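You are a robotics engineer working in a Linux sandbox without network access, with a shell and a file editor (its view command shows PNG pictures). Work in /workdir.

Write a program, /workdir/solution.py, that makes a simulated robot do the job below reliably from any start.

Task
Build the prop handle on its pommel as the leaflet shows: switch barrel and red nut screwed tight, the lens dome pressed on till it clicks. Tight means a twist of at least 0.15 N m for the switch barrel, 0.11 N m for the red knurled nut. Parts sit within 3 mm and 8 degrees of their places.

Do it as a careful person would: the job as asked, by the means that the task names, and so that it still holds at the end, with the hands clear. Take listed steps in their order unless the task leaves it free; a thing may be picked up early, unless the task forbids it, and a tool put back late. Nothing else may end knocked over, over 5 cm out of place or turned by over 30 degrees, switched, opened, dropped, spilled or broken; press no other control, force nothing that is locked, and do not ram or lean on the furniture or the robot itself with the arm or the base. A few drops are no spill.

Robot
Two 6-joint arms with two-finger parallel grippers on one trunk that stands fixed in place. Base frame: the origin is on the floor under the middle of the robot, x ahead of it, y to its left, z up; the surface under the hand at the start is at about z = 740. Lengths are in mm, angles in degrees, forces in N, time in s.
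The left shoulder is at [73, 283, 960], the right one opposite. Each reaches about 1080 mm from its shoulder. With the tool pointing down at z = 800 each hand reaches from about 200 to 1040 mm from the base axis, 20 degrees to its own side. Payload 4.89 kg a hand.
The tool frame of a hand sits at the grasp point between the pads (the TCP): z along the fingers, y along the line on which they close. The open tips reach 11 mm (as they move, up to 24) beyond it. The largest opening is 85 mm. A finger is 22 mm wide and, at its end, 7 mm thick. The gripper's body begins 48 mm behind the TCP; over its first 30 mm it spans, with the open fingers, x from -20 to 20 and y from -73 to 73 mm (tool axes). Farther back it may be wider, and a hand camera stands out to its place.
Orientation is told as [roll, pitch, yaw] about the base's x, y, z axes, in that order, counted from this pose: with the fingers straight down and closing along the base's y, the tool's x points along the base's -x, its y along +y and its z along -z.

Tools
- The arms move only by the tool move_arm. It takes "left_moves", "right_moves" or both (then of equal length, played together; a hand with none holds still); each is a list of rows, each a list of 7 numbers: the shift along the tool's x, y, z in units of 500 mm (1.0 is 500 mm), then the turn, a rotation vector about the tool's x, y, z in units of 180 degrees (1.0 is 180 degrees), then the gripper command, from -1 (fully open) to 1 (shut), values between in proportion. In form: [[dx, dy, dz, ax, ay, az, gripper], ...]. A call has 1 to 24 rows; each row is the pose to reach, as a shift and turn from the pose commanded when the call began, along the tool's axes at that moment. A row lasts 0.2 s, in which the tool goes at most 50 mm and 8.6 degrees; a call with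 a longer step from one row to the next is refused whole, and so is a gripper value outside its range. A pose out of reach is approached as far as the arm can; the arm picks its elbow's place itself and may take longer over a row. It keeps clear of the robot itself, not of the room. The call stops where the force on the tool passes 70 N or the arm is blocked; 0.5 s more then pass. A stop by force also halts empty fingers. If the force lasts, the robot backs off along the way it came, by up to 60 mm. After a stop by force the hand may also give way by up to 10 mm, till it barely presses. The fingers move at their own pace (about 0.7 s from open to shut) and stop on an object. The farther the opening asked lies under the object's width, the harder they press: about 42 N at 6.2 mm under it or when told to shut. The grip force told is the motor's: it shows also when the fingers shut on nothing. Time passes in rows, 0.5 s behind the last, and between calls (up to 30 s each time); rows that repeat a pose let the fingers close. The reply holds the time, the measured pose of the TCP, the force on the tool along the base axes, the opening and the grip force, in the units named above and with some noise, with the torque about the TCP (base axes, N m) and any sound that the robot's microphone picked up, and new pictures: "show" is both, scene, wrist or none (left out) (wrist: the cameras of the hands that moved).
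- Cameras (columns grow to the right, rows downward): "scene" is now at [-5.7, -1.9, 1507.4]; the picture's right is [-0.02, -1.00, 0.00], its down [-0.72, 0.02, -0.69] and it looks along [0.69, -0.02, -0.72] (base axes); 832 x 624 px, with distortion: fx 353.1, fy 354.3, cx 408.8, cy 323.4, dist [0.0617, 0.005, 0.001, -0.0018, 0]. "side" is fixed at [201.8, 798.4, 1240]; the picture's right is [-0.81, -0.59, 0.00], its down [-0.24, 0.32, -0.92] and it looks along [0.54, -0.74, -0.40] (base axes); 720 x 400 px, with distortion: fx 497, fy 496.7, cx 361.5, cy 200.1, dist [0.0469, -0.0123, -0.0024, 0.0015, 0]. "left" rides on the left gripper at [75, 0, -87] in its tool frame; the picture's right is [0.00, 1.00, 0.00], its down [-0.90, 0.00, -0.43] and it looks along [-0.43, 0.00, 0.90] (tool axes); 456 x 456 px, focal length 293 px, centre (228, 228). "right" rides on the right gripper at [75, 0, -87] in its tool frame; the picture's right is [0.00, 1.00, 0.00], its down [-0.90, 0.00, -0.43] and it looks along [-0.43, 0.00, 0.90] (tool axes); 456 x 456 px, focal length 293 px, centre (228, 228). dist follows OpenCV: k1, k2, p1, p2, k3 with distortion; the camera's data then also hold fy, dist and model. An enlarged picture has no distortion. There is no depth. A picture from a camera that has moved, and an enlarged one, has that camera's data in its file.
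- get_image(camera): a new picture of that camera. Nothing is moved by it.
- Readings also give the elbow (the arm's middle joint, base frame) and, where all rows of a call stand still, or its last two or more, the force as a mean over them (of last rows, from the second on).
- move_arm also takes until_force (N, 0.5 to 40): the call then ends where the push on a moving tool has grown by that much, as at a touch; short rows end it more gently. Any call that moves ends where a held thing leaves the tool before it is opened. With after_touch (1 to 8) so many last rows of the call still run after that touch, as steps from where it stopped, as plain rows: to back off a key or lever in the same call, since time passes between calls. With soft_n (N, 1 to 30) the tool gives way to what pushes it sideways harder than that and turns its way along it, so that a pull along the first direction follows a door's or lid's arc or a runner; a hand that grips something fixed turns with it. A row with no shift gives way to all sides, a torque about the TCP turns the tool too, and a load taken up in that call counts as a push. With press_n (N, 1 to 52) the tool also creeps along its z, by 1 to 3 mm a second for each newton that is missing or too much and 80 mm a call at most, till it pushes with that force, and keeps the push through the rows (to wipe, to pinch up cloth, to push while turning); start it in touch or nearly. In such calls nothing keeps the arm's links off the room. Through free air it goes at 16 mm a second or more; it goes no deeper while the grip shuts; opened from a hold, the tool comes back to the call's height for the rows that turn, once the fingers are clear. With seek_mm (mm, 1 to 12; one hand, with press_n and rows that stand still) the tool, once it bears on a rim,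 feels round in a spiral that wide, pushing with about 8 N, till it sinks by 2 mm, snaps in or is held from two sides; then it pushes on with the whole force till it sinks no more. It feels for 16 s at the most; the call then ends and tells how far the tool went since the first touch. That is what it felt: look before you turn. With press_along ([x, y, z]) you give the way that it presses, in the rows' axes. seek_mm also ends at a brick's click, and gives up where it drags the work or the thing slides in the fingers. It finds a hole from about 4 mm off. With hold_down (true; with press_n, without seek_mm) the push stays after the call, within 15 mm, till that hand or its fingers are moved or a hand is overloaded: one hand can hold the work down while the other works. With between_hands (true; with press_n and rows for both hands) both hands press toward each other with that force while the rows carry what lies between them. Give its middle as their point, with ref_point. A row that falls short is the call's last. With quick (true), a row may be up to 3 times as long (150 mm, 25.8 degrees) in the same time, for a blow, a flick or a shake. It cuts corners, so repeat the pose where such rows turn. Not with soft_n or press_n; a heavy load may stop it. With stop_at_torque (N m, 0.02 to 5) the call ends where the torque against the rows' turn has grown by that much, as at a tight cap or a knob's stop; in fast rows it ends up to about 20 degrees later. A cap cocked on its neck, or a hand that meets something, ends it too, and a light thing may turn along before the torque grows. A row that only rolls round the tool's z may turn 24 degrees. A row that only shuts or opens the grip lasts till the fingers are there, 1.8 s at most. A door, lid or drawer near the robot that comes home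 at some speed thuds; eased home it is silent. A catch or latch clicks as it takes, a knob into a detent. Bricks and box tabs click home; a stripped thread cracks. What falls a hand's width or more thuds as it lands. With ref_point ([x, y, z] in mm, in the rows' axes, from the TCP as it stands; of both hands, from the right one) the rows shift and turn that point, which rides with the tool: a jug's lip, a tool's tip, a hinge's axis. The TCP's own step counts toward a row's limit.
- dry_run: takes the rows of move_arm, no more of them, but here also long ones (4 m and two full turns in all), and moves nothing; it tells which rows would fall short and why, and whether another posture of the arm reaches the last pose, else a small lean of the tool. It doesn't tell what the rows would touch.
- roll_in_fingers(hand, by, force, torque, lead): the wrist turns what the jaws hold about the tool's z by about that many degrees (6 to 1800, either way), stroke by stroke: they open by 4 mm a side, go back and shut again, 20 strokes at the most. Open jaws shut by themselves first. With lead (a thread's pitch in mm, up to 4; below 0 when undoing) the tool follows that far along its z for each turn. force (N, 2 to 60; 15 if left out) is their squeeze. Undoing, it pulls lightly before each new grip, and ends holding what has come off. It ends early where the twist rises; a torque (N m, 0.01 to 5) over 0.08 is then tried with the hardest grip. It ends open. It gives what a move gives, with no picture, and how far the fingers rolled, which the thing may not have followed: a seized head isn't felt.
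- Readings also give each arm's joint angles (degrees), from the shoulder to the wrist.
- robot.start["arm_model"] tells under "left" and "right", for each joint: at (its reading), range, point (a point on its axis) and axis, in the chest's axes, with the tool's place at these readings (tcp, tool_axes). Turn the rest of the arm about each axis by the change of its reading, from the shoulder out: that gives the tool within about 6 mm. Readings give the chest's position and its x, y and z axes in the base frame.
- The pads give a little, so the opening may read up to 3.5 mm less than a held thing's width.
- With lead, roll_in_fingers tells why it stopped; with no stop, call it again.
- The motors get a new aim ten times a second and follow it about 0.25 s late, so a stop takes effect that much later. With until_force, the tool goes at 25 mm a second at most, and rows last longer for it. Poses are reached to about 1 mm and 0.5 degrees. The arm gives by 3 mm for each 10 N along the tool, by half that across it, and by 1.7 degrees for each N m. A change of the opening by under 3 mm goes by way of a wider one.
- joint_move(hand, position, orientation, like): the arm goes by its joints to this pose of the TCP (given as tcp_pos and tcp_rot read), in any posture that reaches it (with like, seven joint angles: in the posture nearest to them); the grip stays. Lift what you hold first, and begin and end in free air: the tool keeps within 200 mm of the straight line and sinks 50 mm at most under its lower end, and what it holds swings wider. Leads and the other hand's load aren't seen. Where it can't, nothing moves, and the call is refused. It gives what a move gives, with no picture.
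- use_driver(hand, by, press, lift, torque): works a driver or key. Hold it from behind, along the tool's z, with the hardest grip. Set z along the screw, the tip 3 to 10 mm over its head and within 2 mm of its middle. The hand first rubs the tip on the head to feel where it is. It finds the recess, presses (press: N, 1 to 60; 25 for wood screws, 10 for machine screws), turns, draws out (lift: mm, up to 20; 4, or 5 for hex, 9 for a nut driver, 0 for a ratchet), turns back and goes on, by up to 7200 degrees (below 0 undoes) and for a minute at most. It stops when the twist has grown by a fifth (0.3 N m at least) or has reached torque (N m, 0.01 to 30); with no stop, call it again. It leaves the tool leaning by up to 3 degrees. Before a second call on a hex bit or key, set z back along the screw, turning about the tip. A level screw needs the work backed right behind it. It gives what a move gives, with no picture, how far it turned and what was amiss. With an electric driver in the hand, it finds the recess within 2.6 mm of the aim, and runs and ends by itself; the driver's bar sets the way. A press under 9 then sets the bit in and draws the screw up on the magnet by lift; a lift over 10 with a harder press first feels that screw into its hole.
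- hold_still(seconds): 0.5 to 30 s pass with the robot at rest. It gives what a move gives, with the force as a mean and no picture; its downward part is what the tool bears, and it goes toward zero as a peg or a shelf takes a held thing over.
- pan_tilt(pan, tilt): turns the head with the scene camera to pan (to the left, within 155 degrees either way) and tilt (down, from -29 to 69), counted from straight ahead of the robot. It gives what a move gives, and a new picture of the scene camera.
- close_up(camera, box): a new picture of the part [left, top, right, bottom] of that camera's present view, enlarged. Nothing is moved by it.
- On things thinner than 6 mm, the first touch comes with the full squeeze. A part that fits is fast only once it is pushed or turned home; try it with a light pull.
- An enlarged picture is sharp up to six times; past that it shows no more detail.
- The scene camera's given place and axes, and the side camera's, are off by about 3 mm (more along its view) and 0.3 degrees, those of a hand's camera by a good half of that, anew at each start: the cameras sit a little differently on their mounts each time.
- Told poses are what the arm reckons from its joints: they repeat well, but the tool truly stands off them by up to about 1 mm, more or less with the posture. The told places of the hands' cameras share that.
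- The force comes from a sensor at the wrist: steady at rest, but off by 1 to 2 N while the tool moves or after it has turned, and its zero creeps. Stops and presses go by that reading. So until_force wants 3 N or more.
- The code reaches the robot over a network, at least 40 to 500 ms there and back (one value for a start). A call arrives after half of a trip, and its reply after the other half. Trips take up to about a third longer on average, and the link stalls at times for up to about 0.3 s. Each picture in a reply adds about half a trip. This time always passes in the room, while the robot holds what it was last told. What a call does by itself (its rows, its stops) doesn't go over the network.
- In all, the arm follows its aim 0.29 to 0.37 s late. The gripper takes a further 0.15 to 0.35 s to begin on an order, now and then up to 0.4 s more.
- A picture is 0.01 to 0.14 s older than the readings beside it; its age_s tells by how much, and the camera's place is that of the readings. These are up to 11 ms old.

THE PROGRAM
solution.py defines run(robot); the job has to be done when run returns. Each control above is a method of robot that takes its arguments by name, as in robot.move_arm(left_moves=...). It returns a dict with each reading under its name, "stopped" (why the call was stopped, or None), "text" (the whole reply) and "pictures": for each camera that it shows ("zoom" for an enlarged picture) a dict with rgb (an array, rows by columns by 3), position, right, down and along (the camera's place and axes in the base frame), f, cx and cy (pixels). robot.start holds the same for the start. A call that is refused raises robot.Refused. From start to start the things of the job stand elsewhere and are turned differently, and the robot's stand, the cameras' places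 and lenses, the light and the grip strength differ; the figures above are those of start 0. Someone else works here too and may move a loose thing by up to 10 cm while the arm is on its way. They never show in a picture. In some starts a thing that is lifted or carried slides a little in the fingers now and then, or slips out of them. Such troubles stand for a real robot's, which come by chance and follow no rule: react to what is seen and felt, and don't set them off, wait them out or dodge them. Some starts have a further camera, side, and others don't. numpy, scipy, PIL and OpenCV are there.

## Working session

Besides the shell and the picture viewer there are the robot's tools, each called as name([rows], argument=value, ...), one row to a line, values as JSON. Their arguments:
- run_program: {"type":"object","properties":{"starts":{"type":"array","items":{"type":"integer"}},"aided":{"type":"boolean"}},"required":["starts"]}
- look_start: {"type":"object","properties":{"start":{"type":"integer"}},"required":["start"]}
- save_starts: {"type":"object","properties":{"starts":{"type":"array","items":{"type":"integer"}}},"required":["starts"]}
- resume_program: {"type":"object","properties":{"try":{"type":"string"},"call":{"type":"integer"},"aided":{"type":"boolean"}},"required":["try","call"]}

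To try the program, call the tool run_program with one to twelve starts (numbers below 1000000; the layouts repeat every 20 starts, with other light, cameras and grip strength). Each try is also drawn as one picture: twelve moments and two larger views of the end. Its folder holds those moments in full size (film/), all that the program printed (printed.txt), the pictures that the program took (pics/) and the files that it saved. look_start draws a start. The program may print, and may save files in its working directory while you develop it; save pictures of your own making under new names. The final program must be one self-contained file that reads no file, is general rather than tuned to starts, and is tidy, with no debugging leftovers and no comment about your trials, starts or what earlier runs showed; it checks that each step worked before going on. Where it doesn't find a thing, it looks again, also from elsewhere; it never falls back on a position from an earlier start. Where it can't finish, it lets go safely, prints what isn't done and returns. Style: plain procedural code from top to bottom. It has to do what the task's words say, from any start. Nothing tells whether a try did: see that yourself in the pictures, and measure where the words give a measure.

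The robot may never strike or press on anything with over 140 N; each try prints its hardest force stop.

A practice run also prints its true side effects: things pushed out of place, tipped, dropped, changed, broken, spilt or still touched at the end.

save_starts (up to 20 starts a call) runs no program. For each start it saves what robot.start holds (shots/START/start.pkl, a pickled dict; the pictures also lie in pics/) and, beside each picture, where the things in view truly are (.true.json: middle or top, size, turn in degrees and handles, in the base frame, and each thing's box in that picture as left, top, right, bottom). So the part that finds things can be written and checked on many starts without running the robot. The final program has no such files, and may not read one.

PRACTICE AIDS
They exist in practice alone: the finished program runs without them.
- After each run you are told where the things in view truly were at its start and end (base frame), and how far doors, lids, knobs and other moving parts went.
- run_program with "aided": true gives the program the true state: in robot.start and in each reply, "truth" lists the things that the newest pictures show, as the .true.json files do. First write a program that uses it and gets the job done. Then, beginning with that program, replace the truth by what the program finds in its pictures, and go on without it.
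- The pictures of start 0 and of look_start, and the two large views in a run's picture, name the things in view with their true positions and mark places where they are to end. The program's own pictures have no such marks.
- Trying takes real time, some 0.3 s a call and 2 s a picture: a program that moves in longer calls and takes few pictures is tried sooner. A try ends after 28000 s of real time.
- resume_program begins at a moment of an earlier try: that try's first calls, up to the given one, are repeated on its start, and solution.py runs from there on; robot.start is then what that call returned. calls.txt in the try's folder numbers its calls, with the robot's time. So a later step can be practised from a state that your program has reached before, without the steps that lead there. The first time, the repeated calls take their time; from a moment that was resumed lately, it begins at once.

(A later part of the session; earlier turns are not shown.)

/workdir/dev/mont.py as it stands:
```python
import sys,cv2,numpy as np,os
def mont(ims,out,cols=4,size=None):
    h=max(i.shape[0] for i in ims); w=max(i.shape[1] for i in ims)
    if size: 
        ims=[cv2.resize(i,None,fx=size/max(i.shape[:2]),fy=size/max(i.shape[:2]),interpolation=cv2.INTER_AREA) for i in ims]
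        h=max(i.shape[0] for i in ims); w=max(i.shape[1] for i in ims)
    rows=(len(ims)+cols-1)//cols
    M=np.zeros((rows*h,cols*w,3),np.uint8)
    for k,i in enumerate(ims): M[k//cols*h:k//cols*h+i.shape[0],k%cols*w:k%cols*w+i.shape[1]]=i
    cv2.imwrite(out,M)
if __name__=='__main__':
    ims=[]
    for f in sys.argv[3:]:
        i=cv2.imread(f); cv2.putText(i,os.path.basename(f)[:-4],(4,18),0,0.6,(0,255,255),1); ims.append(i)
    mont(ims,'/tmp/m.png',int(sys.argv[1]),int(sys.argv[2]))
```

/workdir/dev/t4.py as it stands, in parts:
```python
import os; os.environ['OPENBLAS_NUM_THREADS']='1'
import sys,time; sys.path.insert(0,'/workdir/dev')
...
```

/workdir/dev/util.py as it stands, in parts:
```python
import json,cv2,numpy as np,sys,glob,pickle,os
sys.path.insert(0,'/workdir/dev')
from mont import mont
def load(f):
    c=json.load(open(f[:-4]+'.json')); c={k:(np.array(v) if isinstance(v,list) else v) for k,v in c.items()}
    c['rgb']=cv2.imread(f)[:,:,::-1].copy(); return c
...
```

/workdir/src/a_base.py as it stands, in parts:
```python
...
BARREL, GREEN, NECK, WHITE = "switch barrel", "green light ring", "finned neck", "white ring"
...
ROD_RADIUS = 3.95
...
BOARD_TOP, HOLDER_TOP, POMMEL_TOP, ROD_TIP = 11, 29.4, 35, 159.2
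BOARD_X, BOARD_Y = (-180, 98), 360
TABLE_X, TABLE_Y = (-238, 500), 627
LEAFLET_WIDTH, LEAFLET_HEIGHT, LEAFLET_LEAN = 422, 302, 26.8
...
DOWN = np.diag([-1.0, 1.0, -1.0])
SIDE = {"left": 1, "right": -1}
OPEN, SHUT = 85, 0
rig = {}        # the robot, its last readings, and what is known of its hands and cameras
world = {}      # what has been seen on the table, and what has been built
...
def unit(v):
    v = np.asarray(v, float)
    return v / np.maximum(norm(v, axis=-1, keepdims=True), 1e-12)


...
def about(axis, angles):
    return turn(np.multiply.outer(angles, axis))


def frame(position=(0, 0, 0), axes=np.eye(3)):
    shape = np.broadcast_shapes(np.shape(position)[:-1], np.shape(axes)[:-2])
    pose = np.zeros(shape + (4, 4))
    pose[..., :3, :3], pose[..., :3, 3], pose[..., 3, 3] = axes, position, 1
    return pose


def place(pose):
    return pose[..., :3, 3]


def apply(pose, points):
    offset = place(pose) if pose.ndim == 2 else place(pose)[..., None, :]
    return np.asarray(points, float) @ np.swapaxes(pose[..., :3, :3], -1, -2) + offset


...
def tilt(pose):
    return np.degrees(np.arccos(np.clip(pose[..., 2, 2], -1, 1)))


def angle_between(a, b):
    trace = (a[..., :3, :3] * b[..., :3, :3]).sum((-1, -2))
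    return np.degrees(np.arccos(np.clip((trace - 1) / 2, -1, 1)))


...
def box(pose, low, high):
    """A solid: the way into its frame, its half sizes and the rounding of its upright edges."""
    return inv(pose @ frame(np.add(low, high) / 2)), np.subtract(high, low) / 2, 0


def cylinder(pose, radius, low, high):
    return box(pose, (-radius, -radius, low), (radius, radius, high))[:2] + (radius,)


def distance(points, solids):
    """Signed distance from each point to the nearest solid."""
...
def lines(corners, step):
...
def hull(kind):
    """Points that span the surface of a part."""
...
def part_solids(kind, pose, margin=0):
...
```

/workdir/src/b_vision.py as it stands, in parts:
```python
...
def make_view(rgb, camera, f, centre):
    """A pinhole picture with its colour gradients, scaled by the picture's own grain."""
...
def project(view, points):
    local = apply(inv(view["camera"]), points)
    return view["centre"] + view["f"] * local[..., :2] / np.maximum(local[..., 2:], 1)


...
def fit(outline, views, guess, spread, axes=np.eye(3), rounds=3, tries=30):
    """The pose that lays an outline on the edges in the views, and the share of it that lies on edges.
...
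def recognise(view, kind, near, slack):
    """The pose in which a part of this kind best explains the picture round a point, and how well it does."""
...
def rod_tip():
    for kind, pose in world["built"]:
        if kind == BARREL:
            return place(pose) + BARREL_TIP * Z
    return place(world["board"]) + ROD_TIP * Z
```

View /tmp/m.png

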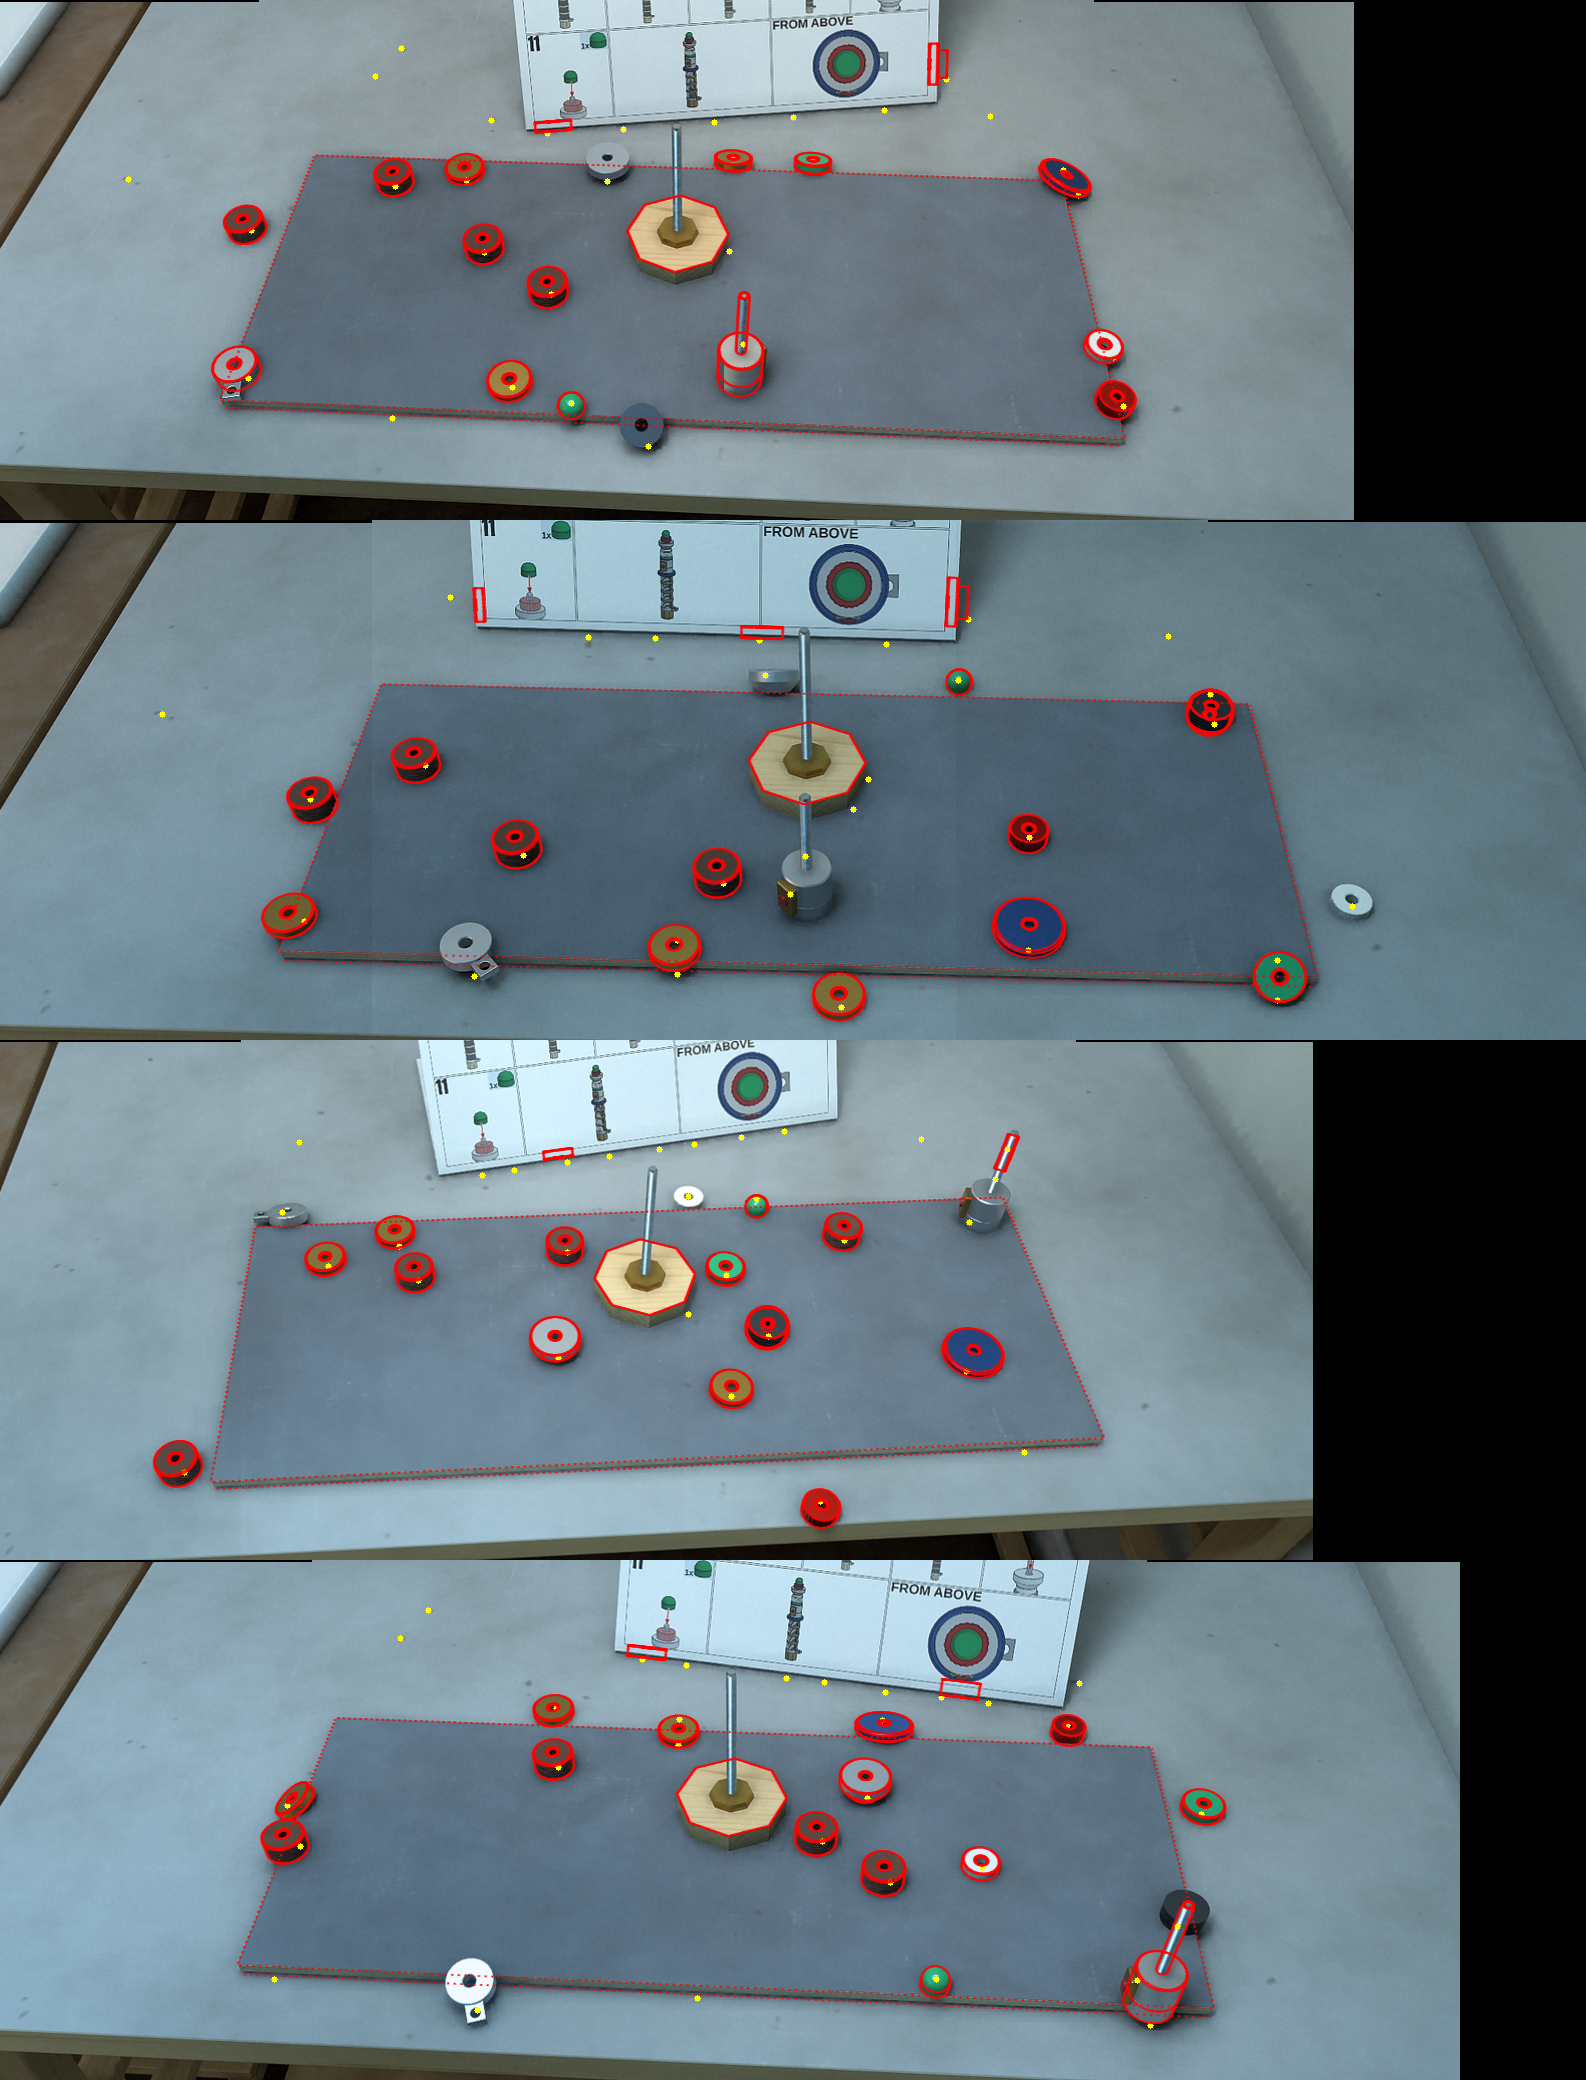

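```bash
cd /workdir && cat > src/c_motion.py <<'E'
# ---------------------------------------------------------------- arms and clearance

def posture(hand, poses):
    """Where the arm's joints lie for tool poses, its wrist angles, and whether it gets there."""
    shoulder = np.array([60, 420 * SIDE[hand], 960])
    fingers = poses[..., :3, 2]
    wrist = place(poses) - 242 * fingers
    x, y, _ = np.moveaxis(wrist - shoulder, -1, 0)
    heading = np.arctan2(y, x) + SIDE[hand] * np.arcsin(134 / np.maximum(np.hypot(x, y), 135))
    ahead = np.stack([np.cos(heading), np.sin(heading), 0 * heading], -1)
    left = np.cross(Z, ahead)
    link = unit(np.cross(fingers, left))
    knuckle = wrist - 100 * link
    forearm_end = knuckle + 134 * SIDE[hand] * left
    span = norm(forearm_end - shoulder, axis=-1, keepdims=True)
    towards = unit(forearm_end - shoulder)
    along = (span ** 2 + 425 ** 2 - 392 ** 2) / (2 * span)
    elbow = shoulder + along * towards + np.sqrt(np.maximum(425 ** 2 - along ** 2, 0)) * np.cross(towards, left)
    pitch = np.arctan2(link[..., 2], (link * ahead).sum(-1))
    swing = np.arcsin(np.clip((fingers * left).sum(-1), -1, 1))
    roll = np.arctan2((link * poses[..., :3, 1]).sum(-1), -(link * poses[..., :3, 0]).sum(-1))
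    angles = np.degrees(np.stack([heading, pitch, swing, roll], -1))
    reached = (span[..., 0] < 809) & ((towards * ahead).sum(-1) * span[..., 0] > 150) & (span[..., 0] > 230)
    reached &= (np.abs(angles) < (80, 110, 68, 170)).all(-1)
    return dict(joints=(place(poses) - 135 * fingers, wrist, knuckle, forearm_end, elbow),
                angles=angles, reached=reached)


def fingertip(gap):
    """How far the fingertips reach beyond the TCP at an opening."""
    return np.sqrt(57.15 ** 2 - (gap / 2 - 5) ** 2) - 32.55


def hand_spheres(narrow, wide):
    """Rows [x, y, z, radius] in the tool frame that cover the hand as it moves between two openings."""
    tip, across = fingertip(narrow), np.linspace(-11, 11, 5)
    half = [*product(across, (narrow / 2, wide / 2 + 7), [tip], [0]),
            *product((-8, 0, 8), [wide / 2 + 4], tip - np.array([4, 12, 21, 30]), [3.5]),
            *product((-9, 9), (wide / 2 + 11, wide / 2 + 22), [tip - 48], [11]),
            *product((-10, 10), (7, 24, 44, 62), [-57], [10]),
            (0, 16, -76, 25), (0, 48, -76, 25), (0, 20, -102, 38)]
    return np.vstack([half, np.multiply(half, (1, -1, 1, 1)), (81, 0, -100, 26), (52, 0, -112, 18)])


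def arm_spheres(joints):
    """Centres and radii of spheres that cover the arm from the hand to the elbow."""
    links = zip(joints, joints[1:], (3, 2, 2, 6), (44, 64, 64, 62), (64, 64, 64, 62))
    spheres = [(a + s * (b - a), first + s * s * (last - first))
               for a, b, count, first, last in links for s in np.arange(count) / count]
    return np.stack([centre for centre, _ in spheres], -2), np.array([radius for _, radius in spheres])


def obstacles(hand, margin=1.0, without=None):
    """Everything that a hand has to keep off, grown by how unsure its place is."""
    board, tip = world["board"], rod_tip()
    solids = [box(board, (-2000, -2000, -500), (2000, 2000, 1.2)),
              box(board, (BOARD_X[0] - margin, -BOARD_Y - margin, -500),
                  (BOARD_X[1] + margin, BOARD_Y + margin, BOARD_TOP + 1.2)),
              cylinder(board, 45 + 2 * margin, 0, HOLDER_TOP + 2),
              cylinder(frame(tip), ROD_RADIUS + 2, board[2, 3] - tip[2], 2),
              box(board, (-2000, TABLE_Y + 40, 0), (2000, 2000, 2000)),
              box(board, (-2000, -2000, 0), (2000, -TABLE_Y - 40, 2000))]
    if "leaflet" in world:
        slope, half = world["leaflet"] @ frame(axes=about(Y, LEAFLET_LEAN)), LEAFLET_WIDTH / 2 + 8 * margin
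        solids.append(box(slope, (-8 * margin, -half, -20), (300, half, LEAFLET_HEIGHT + 10)))
    for kind, pose in world["built"]:
        solids += part_solids(kind, pose, 0.3) if pose is not without else []
    for part in world["loose"]:
        solids += part_solids(part["kind"], part["pose"], 4 * margin) if part["pose"] is not without else []
    beside = tool(other(hand))
    centres, radii = arm_spheres(posture(other(hand), beside)["joints"])
    solids += [cylinder(frame(centre), radius, -radius, radius) for centre, radius in zip(centres[1::2], radii[1::2])]
    return solids + [cylinder(beside, 100, -130, 30)]


def clearance(hand, poses, spheres, solids):
    """The room between the arm and the solids at each tool pose; far below zero where the pose is out of reach."""
    arm = posture(hand, poses)
    reached = arm["reached"]
    centres, radii = arm_spheres([joint[reached] for joint in arm["joints"]])
    centres = np.concatenate([apply(poses[reached], spheres[:, :3]), centres], -2)
    room = np.full(reached.shape, -100.0)
    room[reached] = (distance(centres, solids) - np.append(spheres[:, 3], radii)).min(-1)
    return room


# ---------------------------------------------------------------- moving

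def other(hand):
    return "left" if hand == "right" else "right"


def reading(hand, name):
    return np.array(rig["reply"][f"{hand}_{name}"], float)


def tool(hand):
    axes = Rotation.from_euler("xyz", reading(hand, "tcp_rot"), degrees=True).as_matrix() @ DOWN
    return frame(reading(hand, "tcp_pos"), axes)


def wrist_roll(hand, poses):
    return posture(hand, poses)["angles"][..., 3]


def way(hand, start, goal, step=45, swivel=8):
    """Poses along a straight line, with the wrist turning the way that stays inside its range."""
    first, last = posture(hand, np.array([start, goal]))["angles"]
    count = max(1, int(np.ceil(norm(place(goal - start)) / step)))
    while True:
        share = np.linspace(0, 1, count + 1)[:, None]
        angles = first + share * (last - first)
        axes = Rotation.from_euler("ZYX", angles[:, :3] * (1, -1, 1), degrees=True).as_matrix()
        poses = frame(place(start) + share * place(goal - start), axes @ DOWN @ about(Z, angles[:, 3]))
        widest = angle_between(poses[1:], poses[:-1]).max()
        if widest <= swivel:
            return poses[1:]
        count = int(np.ceil(count * widest / swivel))


def play(hand, poses, gap=None, **options):
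    """Takes the tool through the poses, after setting the fingers if a gap is given. True unless it was stopped."""
    start, poses = tool(hand), list(poses)
    if gap is not None and gap != rig["gap"][hand]:
        rig["gap"][hand] = gap
        poses.insert(0, start)
    for first in range(0, len(poses), 24):
        batch = np.array(poses[first:first + 24])
        steps = inv(start) @ batch
        grip = np.full(len(steps), 1 - 2 * rig["gap"][hand] / OPEN)
        rows = np.column_stack([place(steps) / 500, Rotation.from_matrix(steps[:, :3, :3]).as_rotvec() / np.pi, grip])
        rig["reply"] = rig["robot"].move_arm(**{f"{hand}_moves": rows.round(9).tolist()}, **options)
        if rig["reply"]["stopped"]:
            return False
        start = batch[-1]
    return True


def move(hand, goal, gap=None, step=45):
    """A straight move through free air that ends at rest."""
    if not play(hand, [*way(hand, tool(hand), goal, step), goal], gap):
        raise RuntimeError(f"the {hand} arm was stopped: {rig['reply']['stopped']}")


def feel(hand, goal, step=4, force=6):
    """A slow straight move that ends at a touch. Returns how far short of the goal it ended."""
    for _ in range(4):
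        start = tool(hand)
        if play(hand, way(hand, start, goal, step), until_force=force):
            return 0
        if norm(place(tool(hand) - start)) < 1.5:
            break
        step = min(step, 1.5)
    return norm(place(goal - tool(hand)))


def parking(hand):
    return frame((480, 320 * SIDE[hand], 1180), DOWN)


def route(hand, goal):
    """The stops on a short way to a pose that keeps the arm and its load clear of everything."""
    start, solids = tool(hand), obstacles(hand)
    gap = reading(hand, "finger_gap")
    spheres = hand_spheres(gap, gap)
    if hand in rig["held"]:
        kind, grip = rig["held"][hand]
        spheres = np.vstack([spheres, np.pad(apply(grip, hull(kind)[::3]), ((0, 0), (0, 1)))])
    stops = [start, goal, parking(hand)]
    heights = max(start[2, 3], goal[2, 3]), rod_tip()[2] + 60, rod_tip()[2] + 150
    for end, height, limit in product((start, goal), heights, (np.inf, rod_tip()[0] - 130)):
        stops.append(frame((min(end[0, 3], limit), end[1, 3], height), end[:3, :3]))
    stops = np.array(stops)
    angles = posture(hand, stops)["angles"][:, 1:]
    cost = 5 + np.hypot(norm(place(stops[:, None] - stops), axis=2) / 45, norm(angles[:, None] - angles, axis=2) / 8)
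    tightest = {}
    while True:
        before, order = dijkstra(cost, indices=1, return_predecessors=True)[1], [0]
        while order[-1] != 1:
            order.append(before[order[-1]])
        legs = list(zip(order, order[1:]))
        if all(leg in tightest for leg in legs):
            break
        for a, b in set(legs) - set(tightest):
            room = clearance(hand, way(hand, stops[a], stops[b], 12, 4), spheres, solids)
            tightest[a, b] = room.min()
            cost[b, a] += np.sum(np.maximum(20 - room, 0) ** 2) / 10 + 1000 * np.sum(room < 0)
    if min(tightest[leg] for leg in legs) < min(0, clearance(hand, stops[:2], spheres, solids).min() - 1):
        raise RuntimeError(f"the {hand} arm has no free way")
    return stops[order[1:]]


def travel(hand, goal):
    """Brings a hand to a pose from anywhere, once the other one is out of the way."""
    park(other(hand))
    for stop in route(hand, goal):
        move(hand, stop)


def park(hand):
    if norm(place(tool(hand) - parking(hand))) > 15:
        for stop in route(hand, parking(hand)):
            move(hand, stop)


# ---------------------------------------------------------------- cameras

CAMERA_MOUNT = frame((75, 0, -87.5), about(Y, -25.5) @ about(Z, 90))


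def told_camera(picture):
    axes = np.column_stack([picture["right"], picture["down"], picture["along"]])
    return frame(picture["position"], Rotation.from_matrix(axes).as_matrix())


def open_fingers_outline(eye):
    strokes = [[(-11, 42.6, -25.2), (-11, 42.6, 7.8)], [(-8, 42.6, 10.8), (7, 42.6, 10.8)],
               [(11, 49, 6.8), (11, 49, -24.2)], [(11, 43.9, 6.8), (11, 43.9, -24.2)],
               [(11, 43.6, 7.1), (11, 48.5, 7.1)], [(-11, 43.1, -26.25), (-11, 46.1, -26.25)],
               [(11, 44.5, -26.55), (11, 48.5, -26.55)], [(9.3, 9, -48), (9.3, 14, -48)]]
    steps = (1.2, 0.7, 1.2, 1.2, 0.4, 0.4, 0.4, 0.4)
    finger = np.vstack([lines(stroke, step) for stroke, step in zip(strokes, steps)])
    return np.vstack([finger, finger * (1, -1, 1, 1, -1, 1)])


def calibrate(hand):
    """Finds how a hand's camera really sits on it, from how it sees the open fingers."""
    picture = rig["robot"].get_image(camera=hand)["pictures"][hand]
    view = make_view(picture["rgb"], CAMERA_MOUNT, picture["f"], (picture["cx"], picture["cy"]))
    fingers, score = fit(open_fingers_outline, [view], frame(), (1.5, 1.5, 2, 0.2, 0.2, 0.2))
    if score > rig["lens"].get(hand, {}).get("score", -1):
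        mount = inv(fingers) @ CAMERA_MOUNT if score > 0.5 else CAMERA_MOUNT
        rig["lens"][hand] = dict(camera=mount, f=view["f"], centre=view["centre"], score=score)


def hand_view(hand, point, half):
    """An enlarged picture from a hand's camera that spans so many mm to each side of a point."""
    lens, local = rig["lens"][hand], apply(inv(tool(hand)), point)
    size = 2 * lens["centre"] + 1
    half = min(half * lens["f"] / max(apply(inv(lens["camera"]), local)[2], 1), size.min() / 2)
    middle = np.clip(project(lens, local), half, size - half)
    window = np.append(middle - half, middle + half).tolist()
    picture = rig["robot"].close_up(camera=hand, box=window)["pictures"]["zoom"]
    steady = frame(place(tool(hand)), (told_camera(picture) @ inv(CAMERA_MOUNT))[:3, :3])
    return make_view(picture["rgb"], steady @ lens["camera"], picture["f"], (picture["cx"], picture["cy"]))


def scene_pixels(picture, points):
    """Where points lie in a plain picture of the scene camera, with its distortion."""
    points = apply(inv(told_camera(picture)), points)
    lens = np.array([[picture["f"], 0, picture["cx"]], [0, picture.get("fy", picture["f"]), picture["cy"]], [0, 0, 1]])
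    distortion = np.array(picture.get("dist", np.zeros(5)), float)
    pixels = cv2.projectPoints(points.reshape(-1, 3), np.zeros(3), np.zeros(3), lens, distortion)[0]
    return pixels.reshape(points.shape[:-1] + (2,))


def scene_view(picture, points):
    """One enlarged view of the scene camera that takes in all these points, joined from close-ups."""
    size = np.array(picture["rgb"].shape[1::-1])
    pixels = np.clip(scene_pixels(picture, points), 0, size)
    (left, top), (right, bottom) = pixels.min(0), pixels.max(0)
    width = min((bottom - top) * size[0] / size[1], right - left)
    tiles = [rig["robot"].close_up(camera="scene", box=np.array([x, top, x + width, bottom]).tolist())
             for x in np.linspace(left, right - width, int((right - left - width) / (0.95 * width) + 1.99))]
    tiles = [tile["pictures"]["zoom"] for tile in tiles]
    f = np.mean([tile["f"] for tile in tiles])
    corners = np.array([(np.multiply(k, tile["rgb"].shape[1::-1]) - (tile["cx"], tile["cy"])) * f / tile["f"]
                        for tile in tiles for k in (0, 1)])
    columns, rows = np.ptp(corners, axis=0).astype(int).tolist()
    rgb = np.zeros((rows, columns, 3), np.uint8)
    for tile, corner in zip(tiles, corners[::2] - corners.min(0)):
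        scale = f / tile["f"]
        warp = np.column_stack([scale * np.eye(2), corner + (scale - 1) / 2])
        cv2.warpAffine(tile["rgb"], warp, (columns, rows), rgb, cv2.INTER_LINEAR, cv2.BORDER_TRANSPARENT)
    return make_view(rgb, told_camera(tiles[0]), f, -corners.min(0))


E
cat > dev/log.py <<'E'
import pickle as _pk
class Log:
    def __init__(s,robot): s._r=robot; s.start=robot.start; s.Refused=robot.Refused; s.f=open('log.pkl','wb'); _pk.dump(('start',{},robot.start),s.f); s.n=0
    def __getattr__(s,n):
        def f(**kw):
            r=getattr(s._r,n)(**kw); s.n+=1; s.last=r; _pk.dump((n,kw,r),s.f); s.f.flush(); return r
        return f
    def note(s,*a): _pk.dump(('note',a,{}),s.f); s.f.flush()
E
cat > dev/e9.py <<'E'
def run(robot):
    robot=Log(robot)
    rig.update(robot=robot,reply=robot.start,gap=dict(left=OPEN,right=OPEN),lens={},held={})
    B=frame((641.5,-215.6,771),about(Z,-56))
    world.update(board=frame((787.5,-2,740)),built=[],loose=[dict(kind=BARREL,pose=B)],leaflet=frame((956,82,740),about(Z,-6.7)))
    h='right'; calibrate(h); views=[]
    def shot(name,P,az,lean,back,half):
        R=about(Z,az+180)@about(Y,-lean)@DOWN; T=frame(P,R)@frame((-10,0,-back))
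        if clearance(h,T[None],hand_spheres(85,85),obstacles(h))[0]<8: print('skip',name,az,lean); return
        travel(h,T); v=hand_view(h,np.array(P,float),half); views.append((name,{k:v[k] for k in('rgb','camera','f','centre')}))
        print(name,az,lean,rig['reply']['t'],np.round(place(tool(h)-T),1),np.round(posture(h,tool(h))['angles']),rig['reply']['right_joint angles'][4:],np.round(posture(h,tool(h))['joints'][-1]-rig['reply']['right_elbow']))
    for az,lean,back in((-56,0,125),(-90,0,125),(-90,25,90),(-56,25,80),(-140,35,60)): shot('bar',place(B),az,lean,back,36)
    for az,lean in((-150,0),(-130,35),(-130,50),(-100,45)): shot('emi',(823,-274,760),az,lean,45,30)
    for az,lean in((180,0),(170,30),(-110,40)): shot('dome',(849,-155,760),az,lean,45,22)
    for az,lean in((-160,0),(180,25),(180,45)): shot('nut',(639,-332,757),az,lean,45,24)
    park(h); _pk.dump(views,open('views.pkl','wb'))
E
cat src/a_base.py src/b_vision.py src/c_motion.py dev/log.py dev/e9.py > solution.py; python3 -c "
import solution as s, numpy as np
print(s.CAMERA_MOUNT.round(3))"
```

```text
[[  0.     -0.903  -0.431  75.   ]
 [  1.      0.      0.      0.   ]
 [  0.     -0.431   0.903 -87.5  ]
 [  0.      0.      0.      1.   ]]
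```

run_program(starts=[0], aided=true)

```text
start 0: the program ran to its end; ended at 46 s after 35 calls; force stops 0; side effects: none; picture: runs/011_start0/film.png
truly, at the start (base frame, mm): belt collar middle [596.0, 353.0, 752.0], turned 157.0 degrees; leather grip ring middle [753.0, 337.0, 760.0], turned -173.0 degrees; brass spacer middle [737.0, 406.0, 744.0], turned -115.0 degrees; leather grip ring middle [650.0, 279.0, 760.0], turned -19.0 degrees; brass spacer middle [581.0, -76.0, 744.0], turned 135.0 degrees; leather grip ring middle [858.0, 320.0, 760.0], turned -61.0 degrees; brass spacer middle [742.0, 158.0, 755.0], turned -19.0 degrees; leather grip ring middle [574.0, 110.0, 749.0], turned 132.0 degrees; blue guard middle [1041.0, -242.0, 744.0], turned 141.0 degrees; green light ring middle [892.0, -94.0, 754.0], turned -80.0 degrees; finned neck middle [707.0, -21.0, 758.0], turned 75.0 degrees; white ring middle [706.0, -124.0, 755.0], turned -89.0 degrees; flared emitter middle [823.0, -274.0, 760.0], turned -107.0 degrees; switch barrel middle [642.0, -217.0, 806.0], turned 34.0 degrees; red knurled nut middle [639.0, -332.0, 757.0], turned 45.0 degrees; green lens dome middle [849.0, -155.0, 759.0], turned -7.0 degrees
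truly, at the end (base frame, mm): belt collar middle [596.0, 353.0, 752.0], turned 157.0 degrees; leather grip ring middle [753.0, 337.0, 760.0], turned -173.0 degrees; brass spacer middle [737.0, 406.0, 744.0], turned -115.0 degrees; leather grip ring middle [650.0, 279.0, 760.0], turned -19.0 degrees; brass spacer middle [581.0, -76.0, 744.0], turned 135.0 degrees; leather grip ring middle [858.0, 320.0, 760.0], turned -61.0 degrees; brass spacer middle [742.0, 158.0, 755.0], turned -19.0 degrees; leather grip ring middle [574.0, 110.0, 749.0], turned 132.0 degrees; blue guard middle [1041.0, -242.0, 744.0], turned 141.0 degrees; green light ring middle [892.0, -94.0, 754.0], turned -80.0 degrees; finned neck middle [707.0, -21.0, 758.0], turned 75.0 degrees; white ring middle [706.0, -124.0, 755.0], turned -89.0 degrees; flared emitter middle [823.0, -274.0, 760.0], turned -107.0 degrees; switch barrel middle [642.0, -217.0, 806.0], turned 34.0 degrees; red knurled nut middle [639.0, -332.0, 757.0], turned 45.0 degrees; green lens dome middle [849.0, -155.0, 759.0], turned -7.0 degrees
bar -56 0 6.3 [-0.2  0.  -0.3] [   8.    0.    0. -116.] [122.8, 89.8, -116.4] [ 1. -7. -0.]
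bar -90 0 8.4 [ 0.4 -0.1  0.7] [  8.  -0.  -0. -82.] [122.1, 90.2, -82.4] [ 1. -7. -0.]
bar -90 25 10.5 [0.3 0.1 0.1] [ -6.  -3.  25. -96.] [129.9, 65.1, -96.3] [-1. -7. -0.]
bar -56 25 12.6 [-0.3  0.6  0.3] [  -3.  -16.   20. -130.] [108.7, 70.3, -129.8] [-0. -7.  0.]
bar -140 35 15.9 [-0.1 -0.2 -0.5] [ -5.  27.  24. -39.] [182.5, 66.4, -39.0] [-0. -7. -0.]
emi -150 0 19.7 [ 0.3  0.3 -0.9] [  1.   0.   0. -29.] [118.0, 89.8, -28.8] [ 0. -7. -0.]
emi -130 35 22.0 [-0.1  0.1  1.1] [ -9.  20.  30. -54.] [158.7, 60.5, -54.1] [-1. -8. -0.]
emi -130 50 23.4 [ 0.3 -0.1  0.1] [-14.  27.  44. -53.] [175.8, 46.4, -53.2] [-1. -7.  0.]
emi -100 45 25.3 [-0.   0.4 -0.1] [-14.  -4.  45. -96.] [127.4, 45.4, -95.6] [-2. -7.  0.]
dome 180 0 29.1 [-0.3 -0.5 -0.7] [ 9. -0.  0.  9.] [109.7, 89.8, 9.2] [ 1. -6. -0.]
dome 170 30 31.1 [-0.4 -0.3 -0.2] [ 13.  28. -11.  20.] [160.6, 101.3, 20.0] [ 1. -7. -0.]
dome -110 40 34.6 [0.4 0.5 0.6] [ -3.  14.  38. -68.] [146.2, 51.8, -67.9] [ 0. -7.  0.]
nut -160 0 39.2 [-0.4 -0.1 -1.4] [ -4.  -0.  -0. -24.] [136.5, 90.2, -24.2] [-0. -7.  0.]
nut 180 25 41.3 [-0.  -0.4  0.9] [-6. 25.  3. -5.] [180.0, 87.3, -5.1] [-1. -8.  0.]
nut 180 45 42.9 [ 0.4  1.  -0.3] [-7. 45.  5. -5.] [220.3, 85.5, -4.9] [-0. -7.  0.]
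```

```bash
cd /workdir && cat > dev/dv.py <<'E'
import os; os.environ['OPENBLAS_NUM_THREADS']='1'
import sys,time; sys.path.insert(0,'/workdir/dev')
from util import *
for _f in sorted(glob.glob('/workdir/src/*.py')): exec(compile(open(_f).read(),_f,'exec'))
cv2.setNumThreads(1); np.set_printoptions(precision=2,suppress=True,linewidth=200)
def bright(view): return np.ascontiguousarray((255*(view['rgb'][:,:,::-1]/255.)**.7).astype(np.uint8))
def draw(view,edges,T,im=None,col=(0,0,255),r=10):
    if im is None: im=bright(view)
    E=edges(apply(inv(T),view['camera'][:3,3]))
    for u in project(view,apply(T,E[:,:3])):
        if abs(u).max()<5000: cv2.circle(im,(int(round(u[0]*16)),int(round(u[1]*16))),r,col,-1,cv2.LINE_AA,4)
    return im
def revive(v): return make_view(v['rgb'],v['camera'],v['f'],v['centre']+.5)
E
cat > dev/t5.py <<'E'
from dv import *
V=pickle.load(open('/workdir/runs/011_start0/views.pkl','rb')); ims=[]
for name,kind,G in(('bar',BARREL,frame((641.5,-215.6,771),about(Z,-56))),('emi',EMITTER,frame((823,-274,760))),('dome',DOME,frame((849,-155,759.5))),('nut',NUT,frame((639,-332,757)))):
    vs=[revive(v) for n,v in V if n==name]
    for i,v in enumerate(vs):
        T,s=fit(partial(part_outline,kind),[v],G,(1,1,1,0,0,0)); U,s2=fit(partial(part_outline,kind),[v],G,(1,1,0,0,0,0)); W,s3=recognise(v,kind,place(G),14)
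        print(name,place(T-G),round(s,2),place(U-G),round(s2,2),place(W-G),round(tilt(W)),round(s3,2))
        if (name,i) not in(('bar',1),('bar',4),('emi',0)): ims.append(draw(v,partial(part_outline,kind,marker=True),U))
mont(ims,'/tmp/m.png',4)
E
python3 dev/t5.py
```

```text
Traceback (most recent call last):
  File "/workdir/dev/t5.py", line 6, in <module>
    T,s=fit(partial(part_outline,kind),[v],G,(1,1,1,0,0,0)); U,s2=fit(partial(part_outline,kind),[v],G,(1,1,0,0,0,0)); W,s3=recognise(v,kind,place(G),14)
                                                                                                                            ~~~~~~~~~^^^^^^^^^^^^^^^^^^^^
  File "/workdir/src/b_vision.py", line 203, in recognise
    return settled(view, kind, upright(pose) if tilt(pose) < 6 else pose), score
           ~~~~~~~^^^^^^^^^^^^^^^^^^^^^^^^^^^^^^^^^^^^^^^^^^^^^^^^^^^^^^^
  File "/workdir/src/b_vision.py", line 169, in settled
    shift = ray * (place(world["board"])[2] + level - lowest) / ray[2]
                         ~~~~~^^^^^^^^^
KeyError: 'board'
```

View /tmp/m.png

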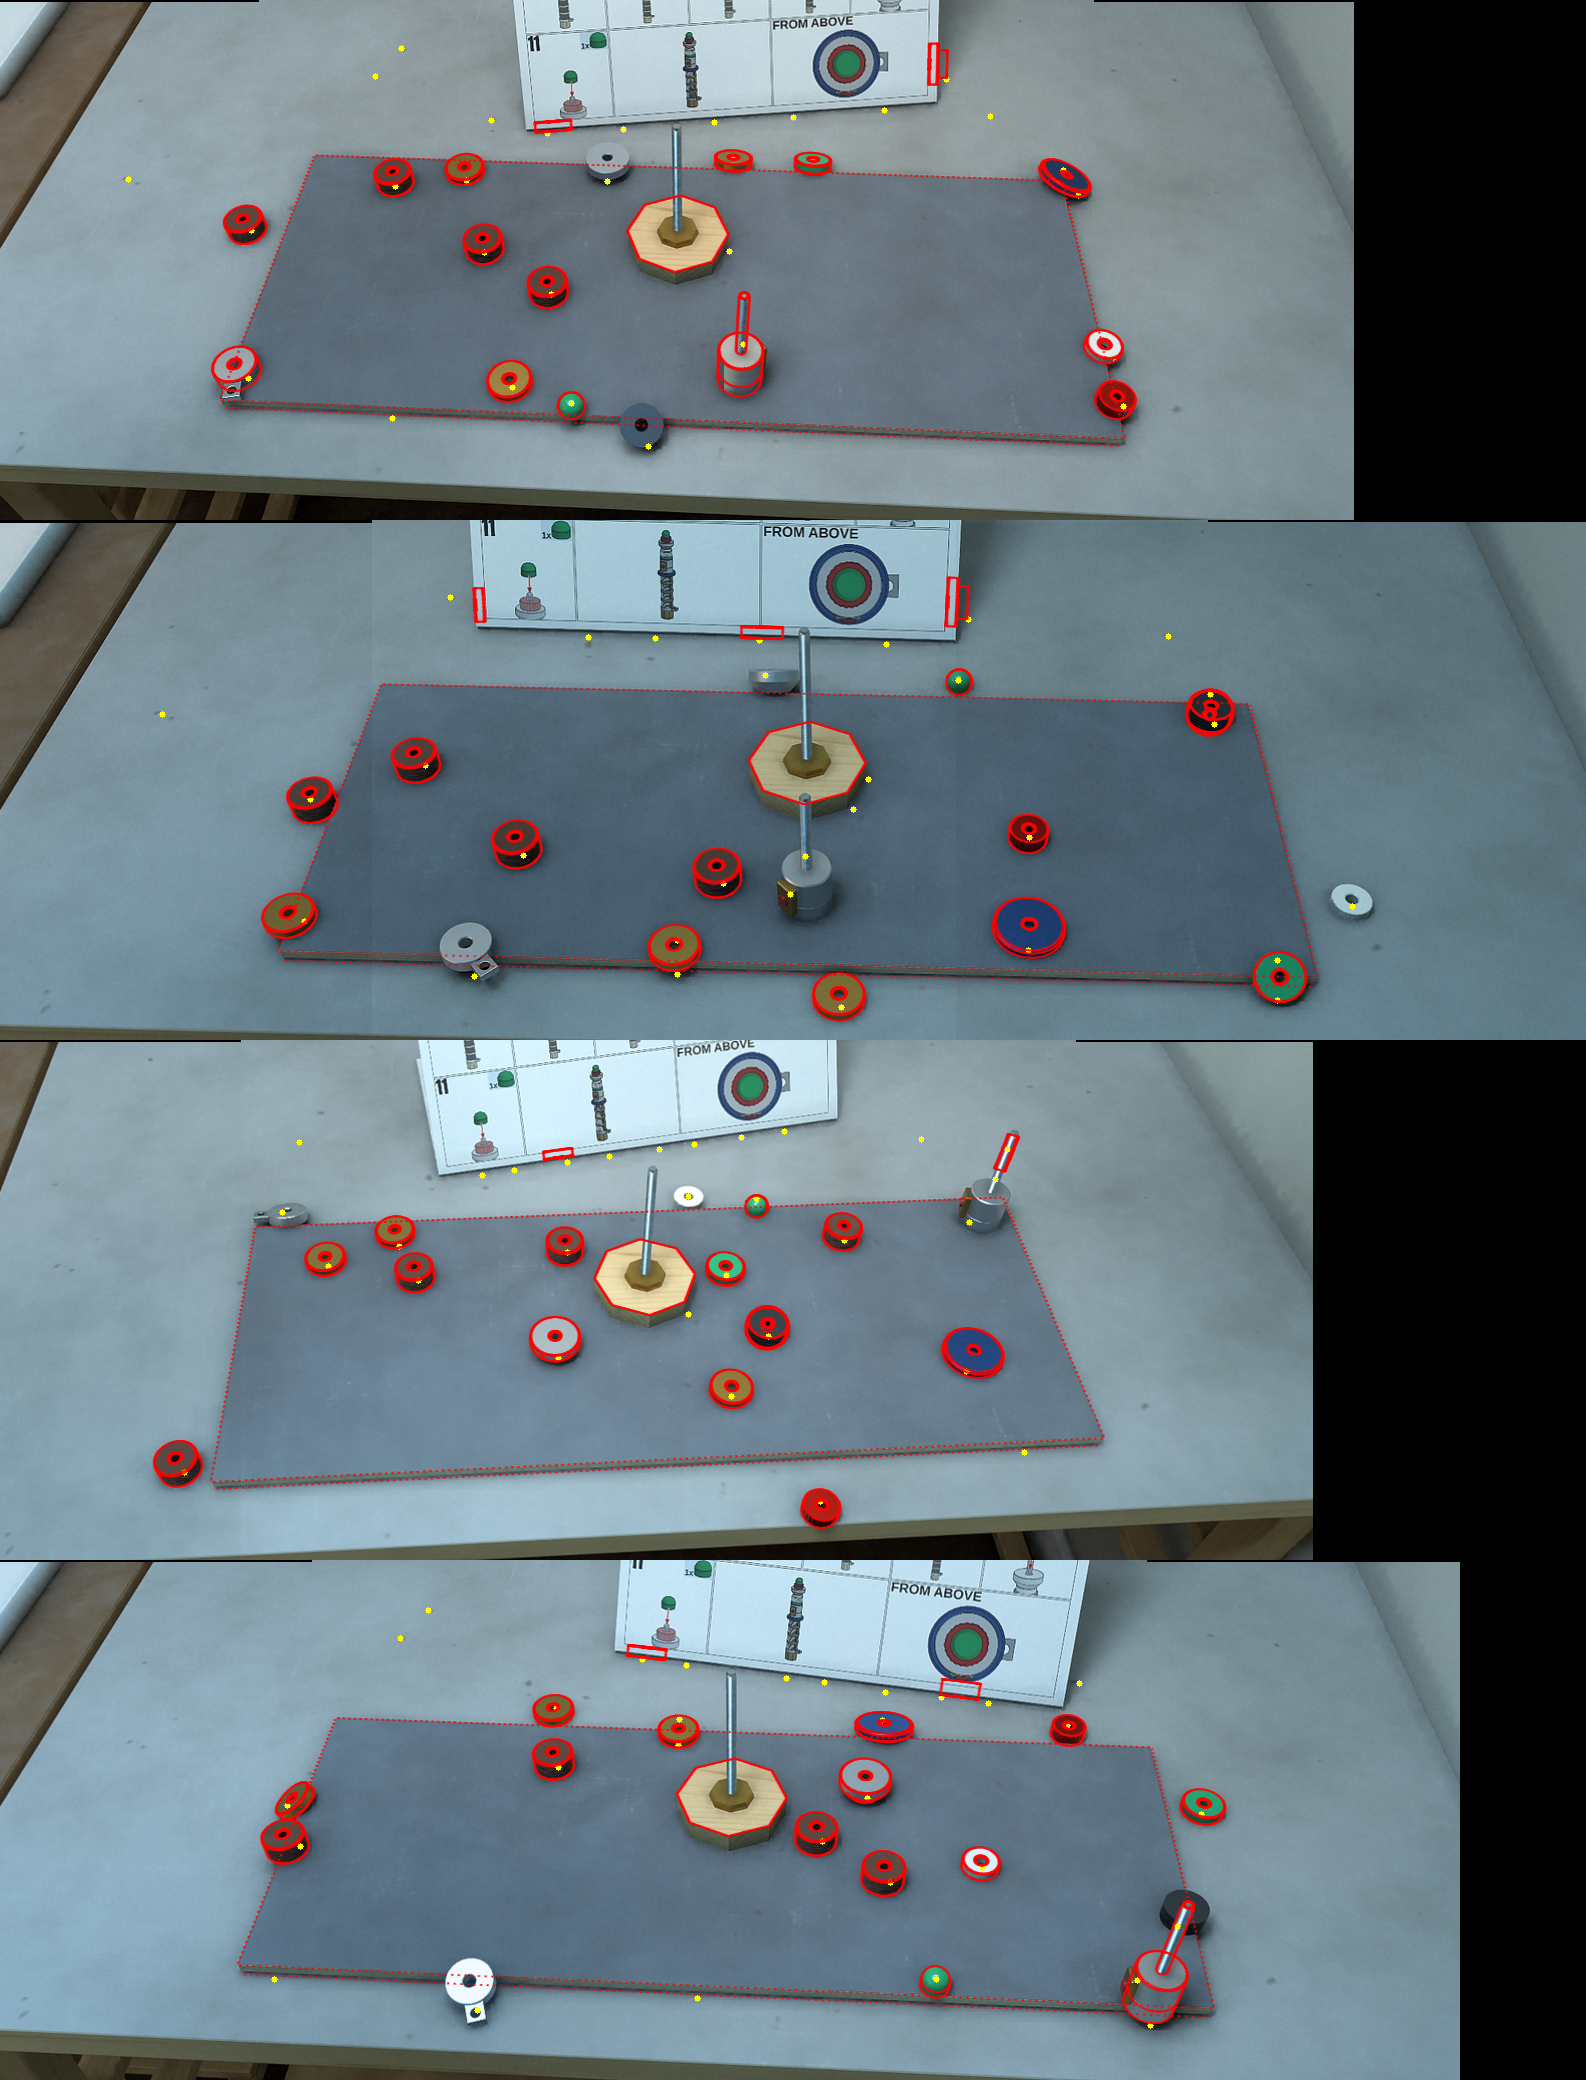

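```bash
cd /workdir && sed -i '2i world.update(board=frame((787.5,-2,740)))' dev/t5.py && python3 dev/t5.py
```

```text
bar [-1.46  0.93 -0.59] 0.62 [-1.36  0.79  0.  ] 0.6 [-1.36  0.78  0.  ] 0 0.62
bar [-1.19  0.85 -0.4 ] 0.59 [-1.18  0.75  0.  ] 0.59 [-1.19  0.73  0.  ] 0 0.59
bar [-1.25  1.04 -0.21] 0.54 [-1.24  0.84  0.  ] 0.54 [-1.25  0.84  0.  ] 0 0.54
bar [-1.66  0.94 -0.  ] 0.65 [-1.66  0.94  0.  ] 0.66 [-1.66  0.95  0.  ] 0 0.66
bar [-0.72  0.75 -0.33] 0.55 [-1.05  0.44  0.  ] 0.5 [-1.14  0.4   0.  ] 0 0.55
emi [-0.3   0.2  -0.31] 0.79 [-0.42  0.12  0.  ] 0.76 [-0.43  0.12  0.  ] 0 0.8
emi [-0.03  0.62  0.03] 0.64 [0.   0.66 0.  ] 0.64 [0.   0.66 0.  ] 0 0.64
emi [0.14 0.9  0.37] 0.56 [1.18 2.16 0.  ] 0.45 [1.11 2.08 0.  ] 0 0.56
emi [-0.58  0.99  0.48] 0.52 [-0.34  2.44  0.  ] 0.44 [-0.34  2.39  0.  ] 0 0.51
dome [-0.64  0.09  1.19] 0.72 [-0.17  0.07  0.  ] 0.6 [-0.05  0.1   0.  ] 0 0.72
dome [ 0.27 -0.18 -0.28] 0.54 [-0.1  -0.13  0.  ] 0.53 [-0.15 -0.11  0.  ] 0 0.54
dome [0.21 1.48 0.54] 0.49 [-0.13  0.63  0.  ] 0.4 [0.63 2.64 0.  ] 0 0.48
nut [-1.07  0.01  0.57] 0.55 [-0.8  0.1  0. ] 0.52 [-0.81  0.1   0.  ] 0 0.55
nut [-0.44 -0.02 -0.03] 0.52 [-0.48 -0.01  0.  ] 0.53 [-0.48 -0.02  0.  ] 0 0.53
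nut [ 0.42  0.05 -0.24] 0.64 [-0.31  0.03  0.  ] 0.59 [-0.28  0.07  0.  ] 0 0.64
```

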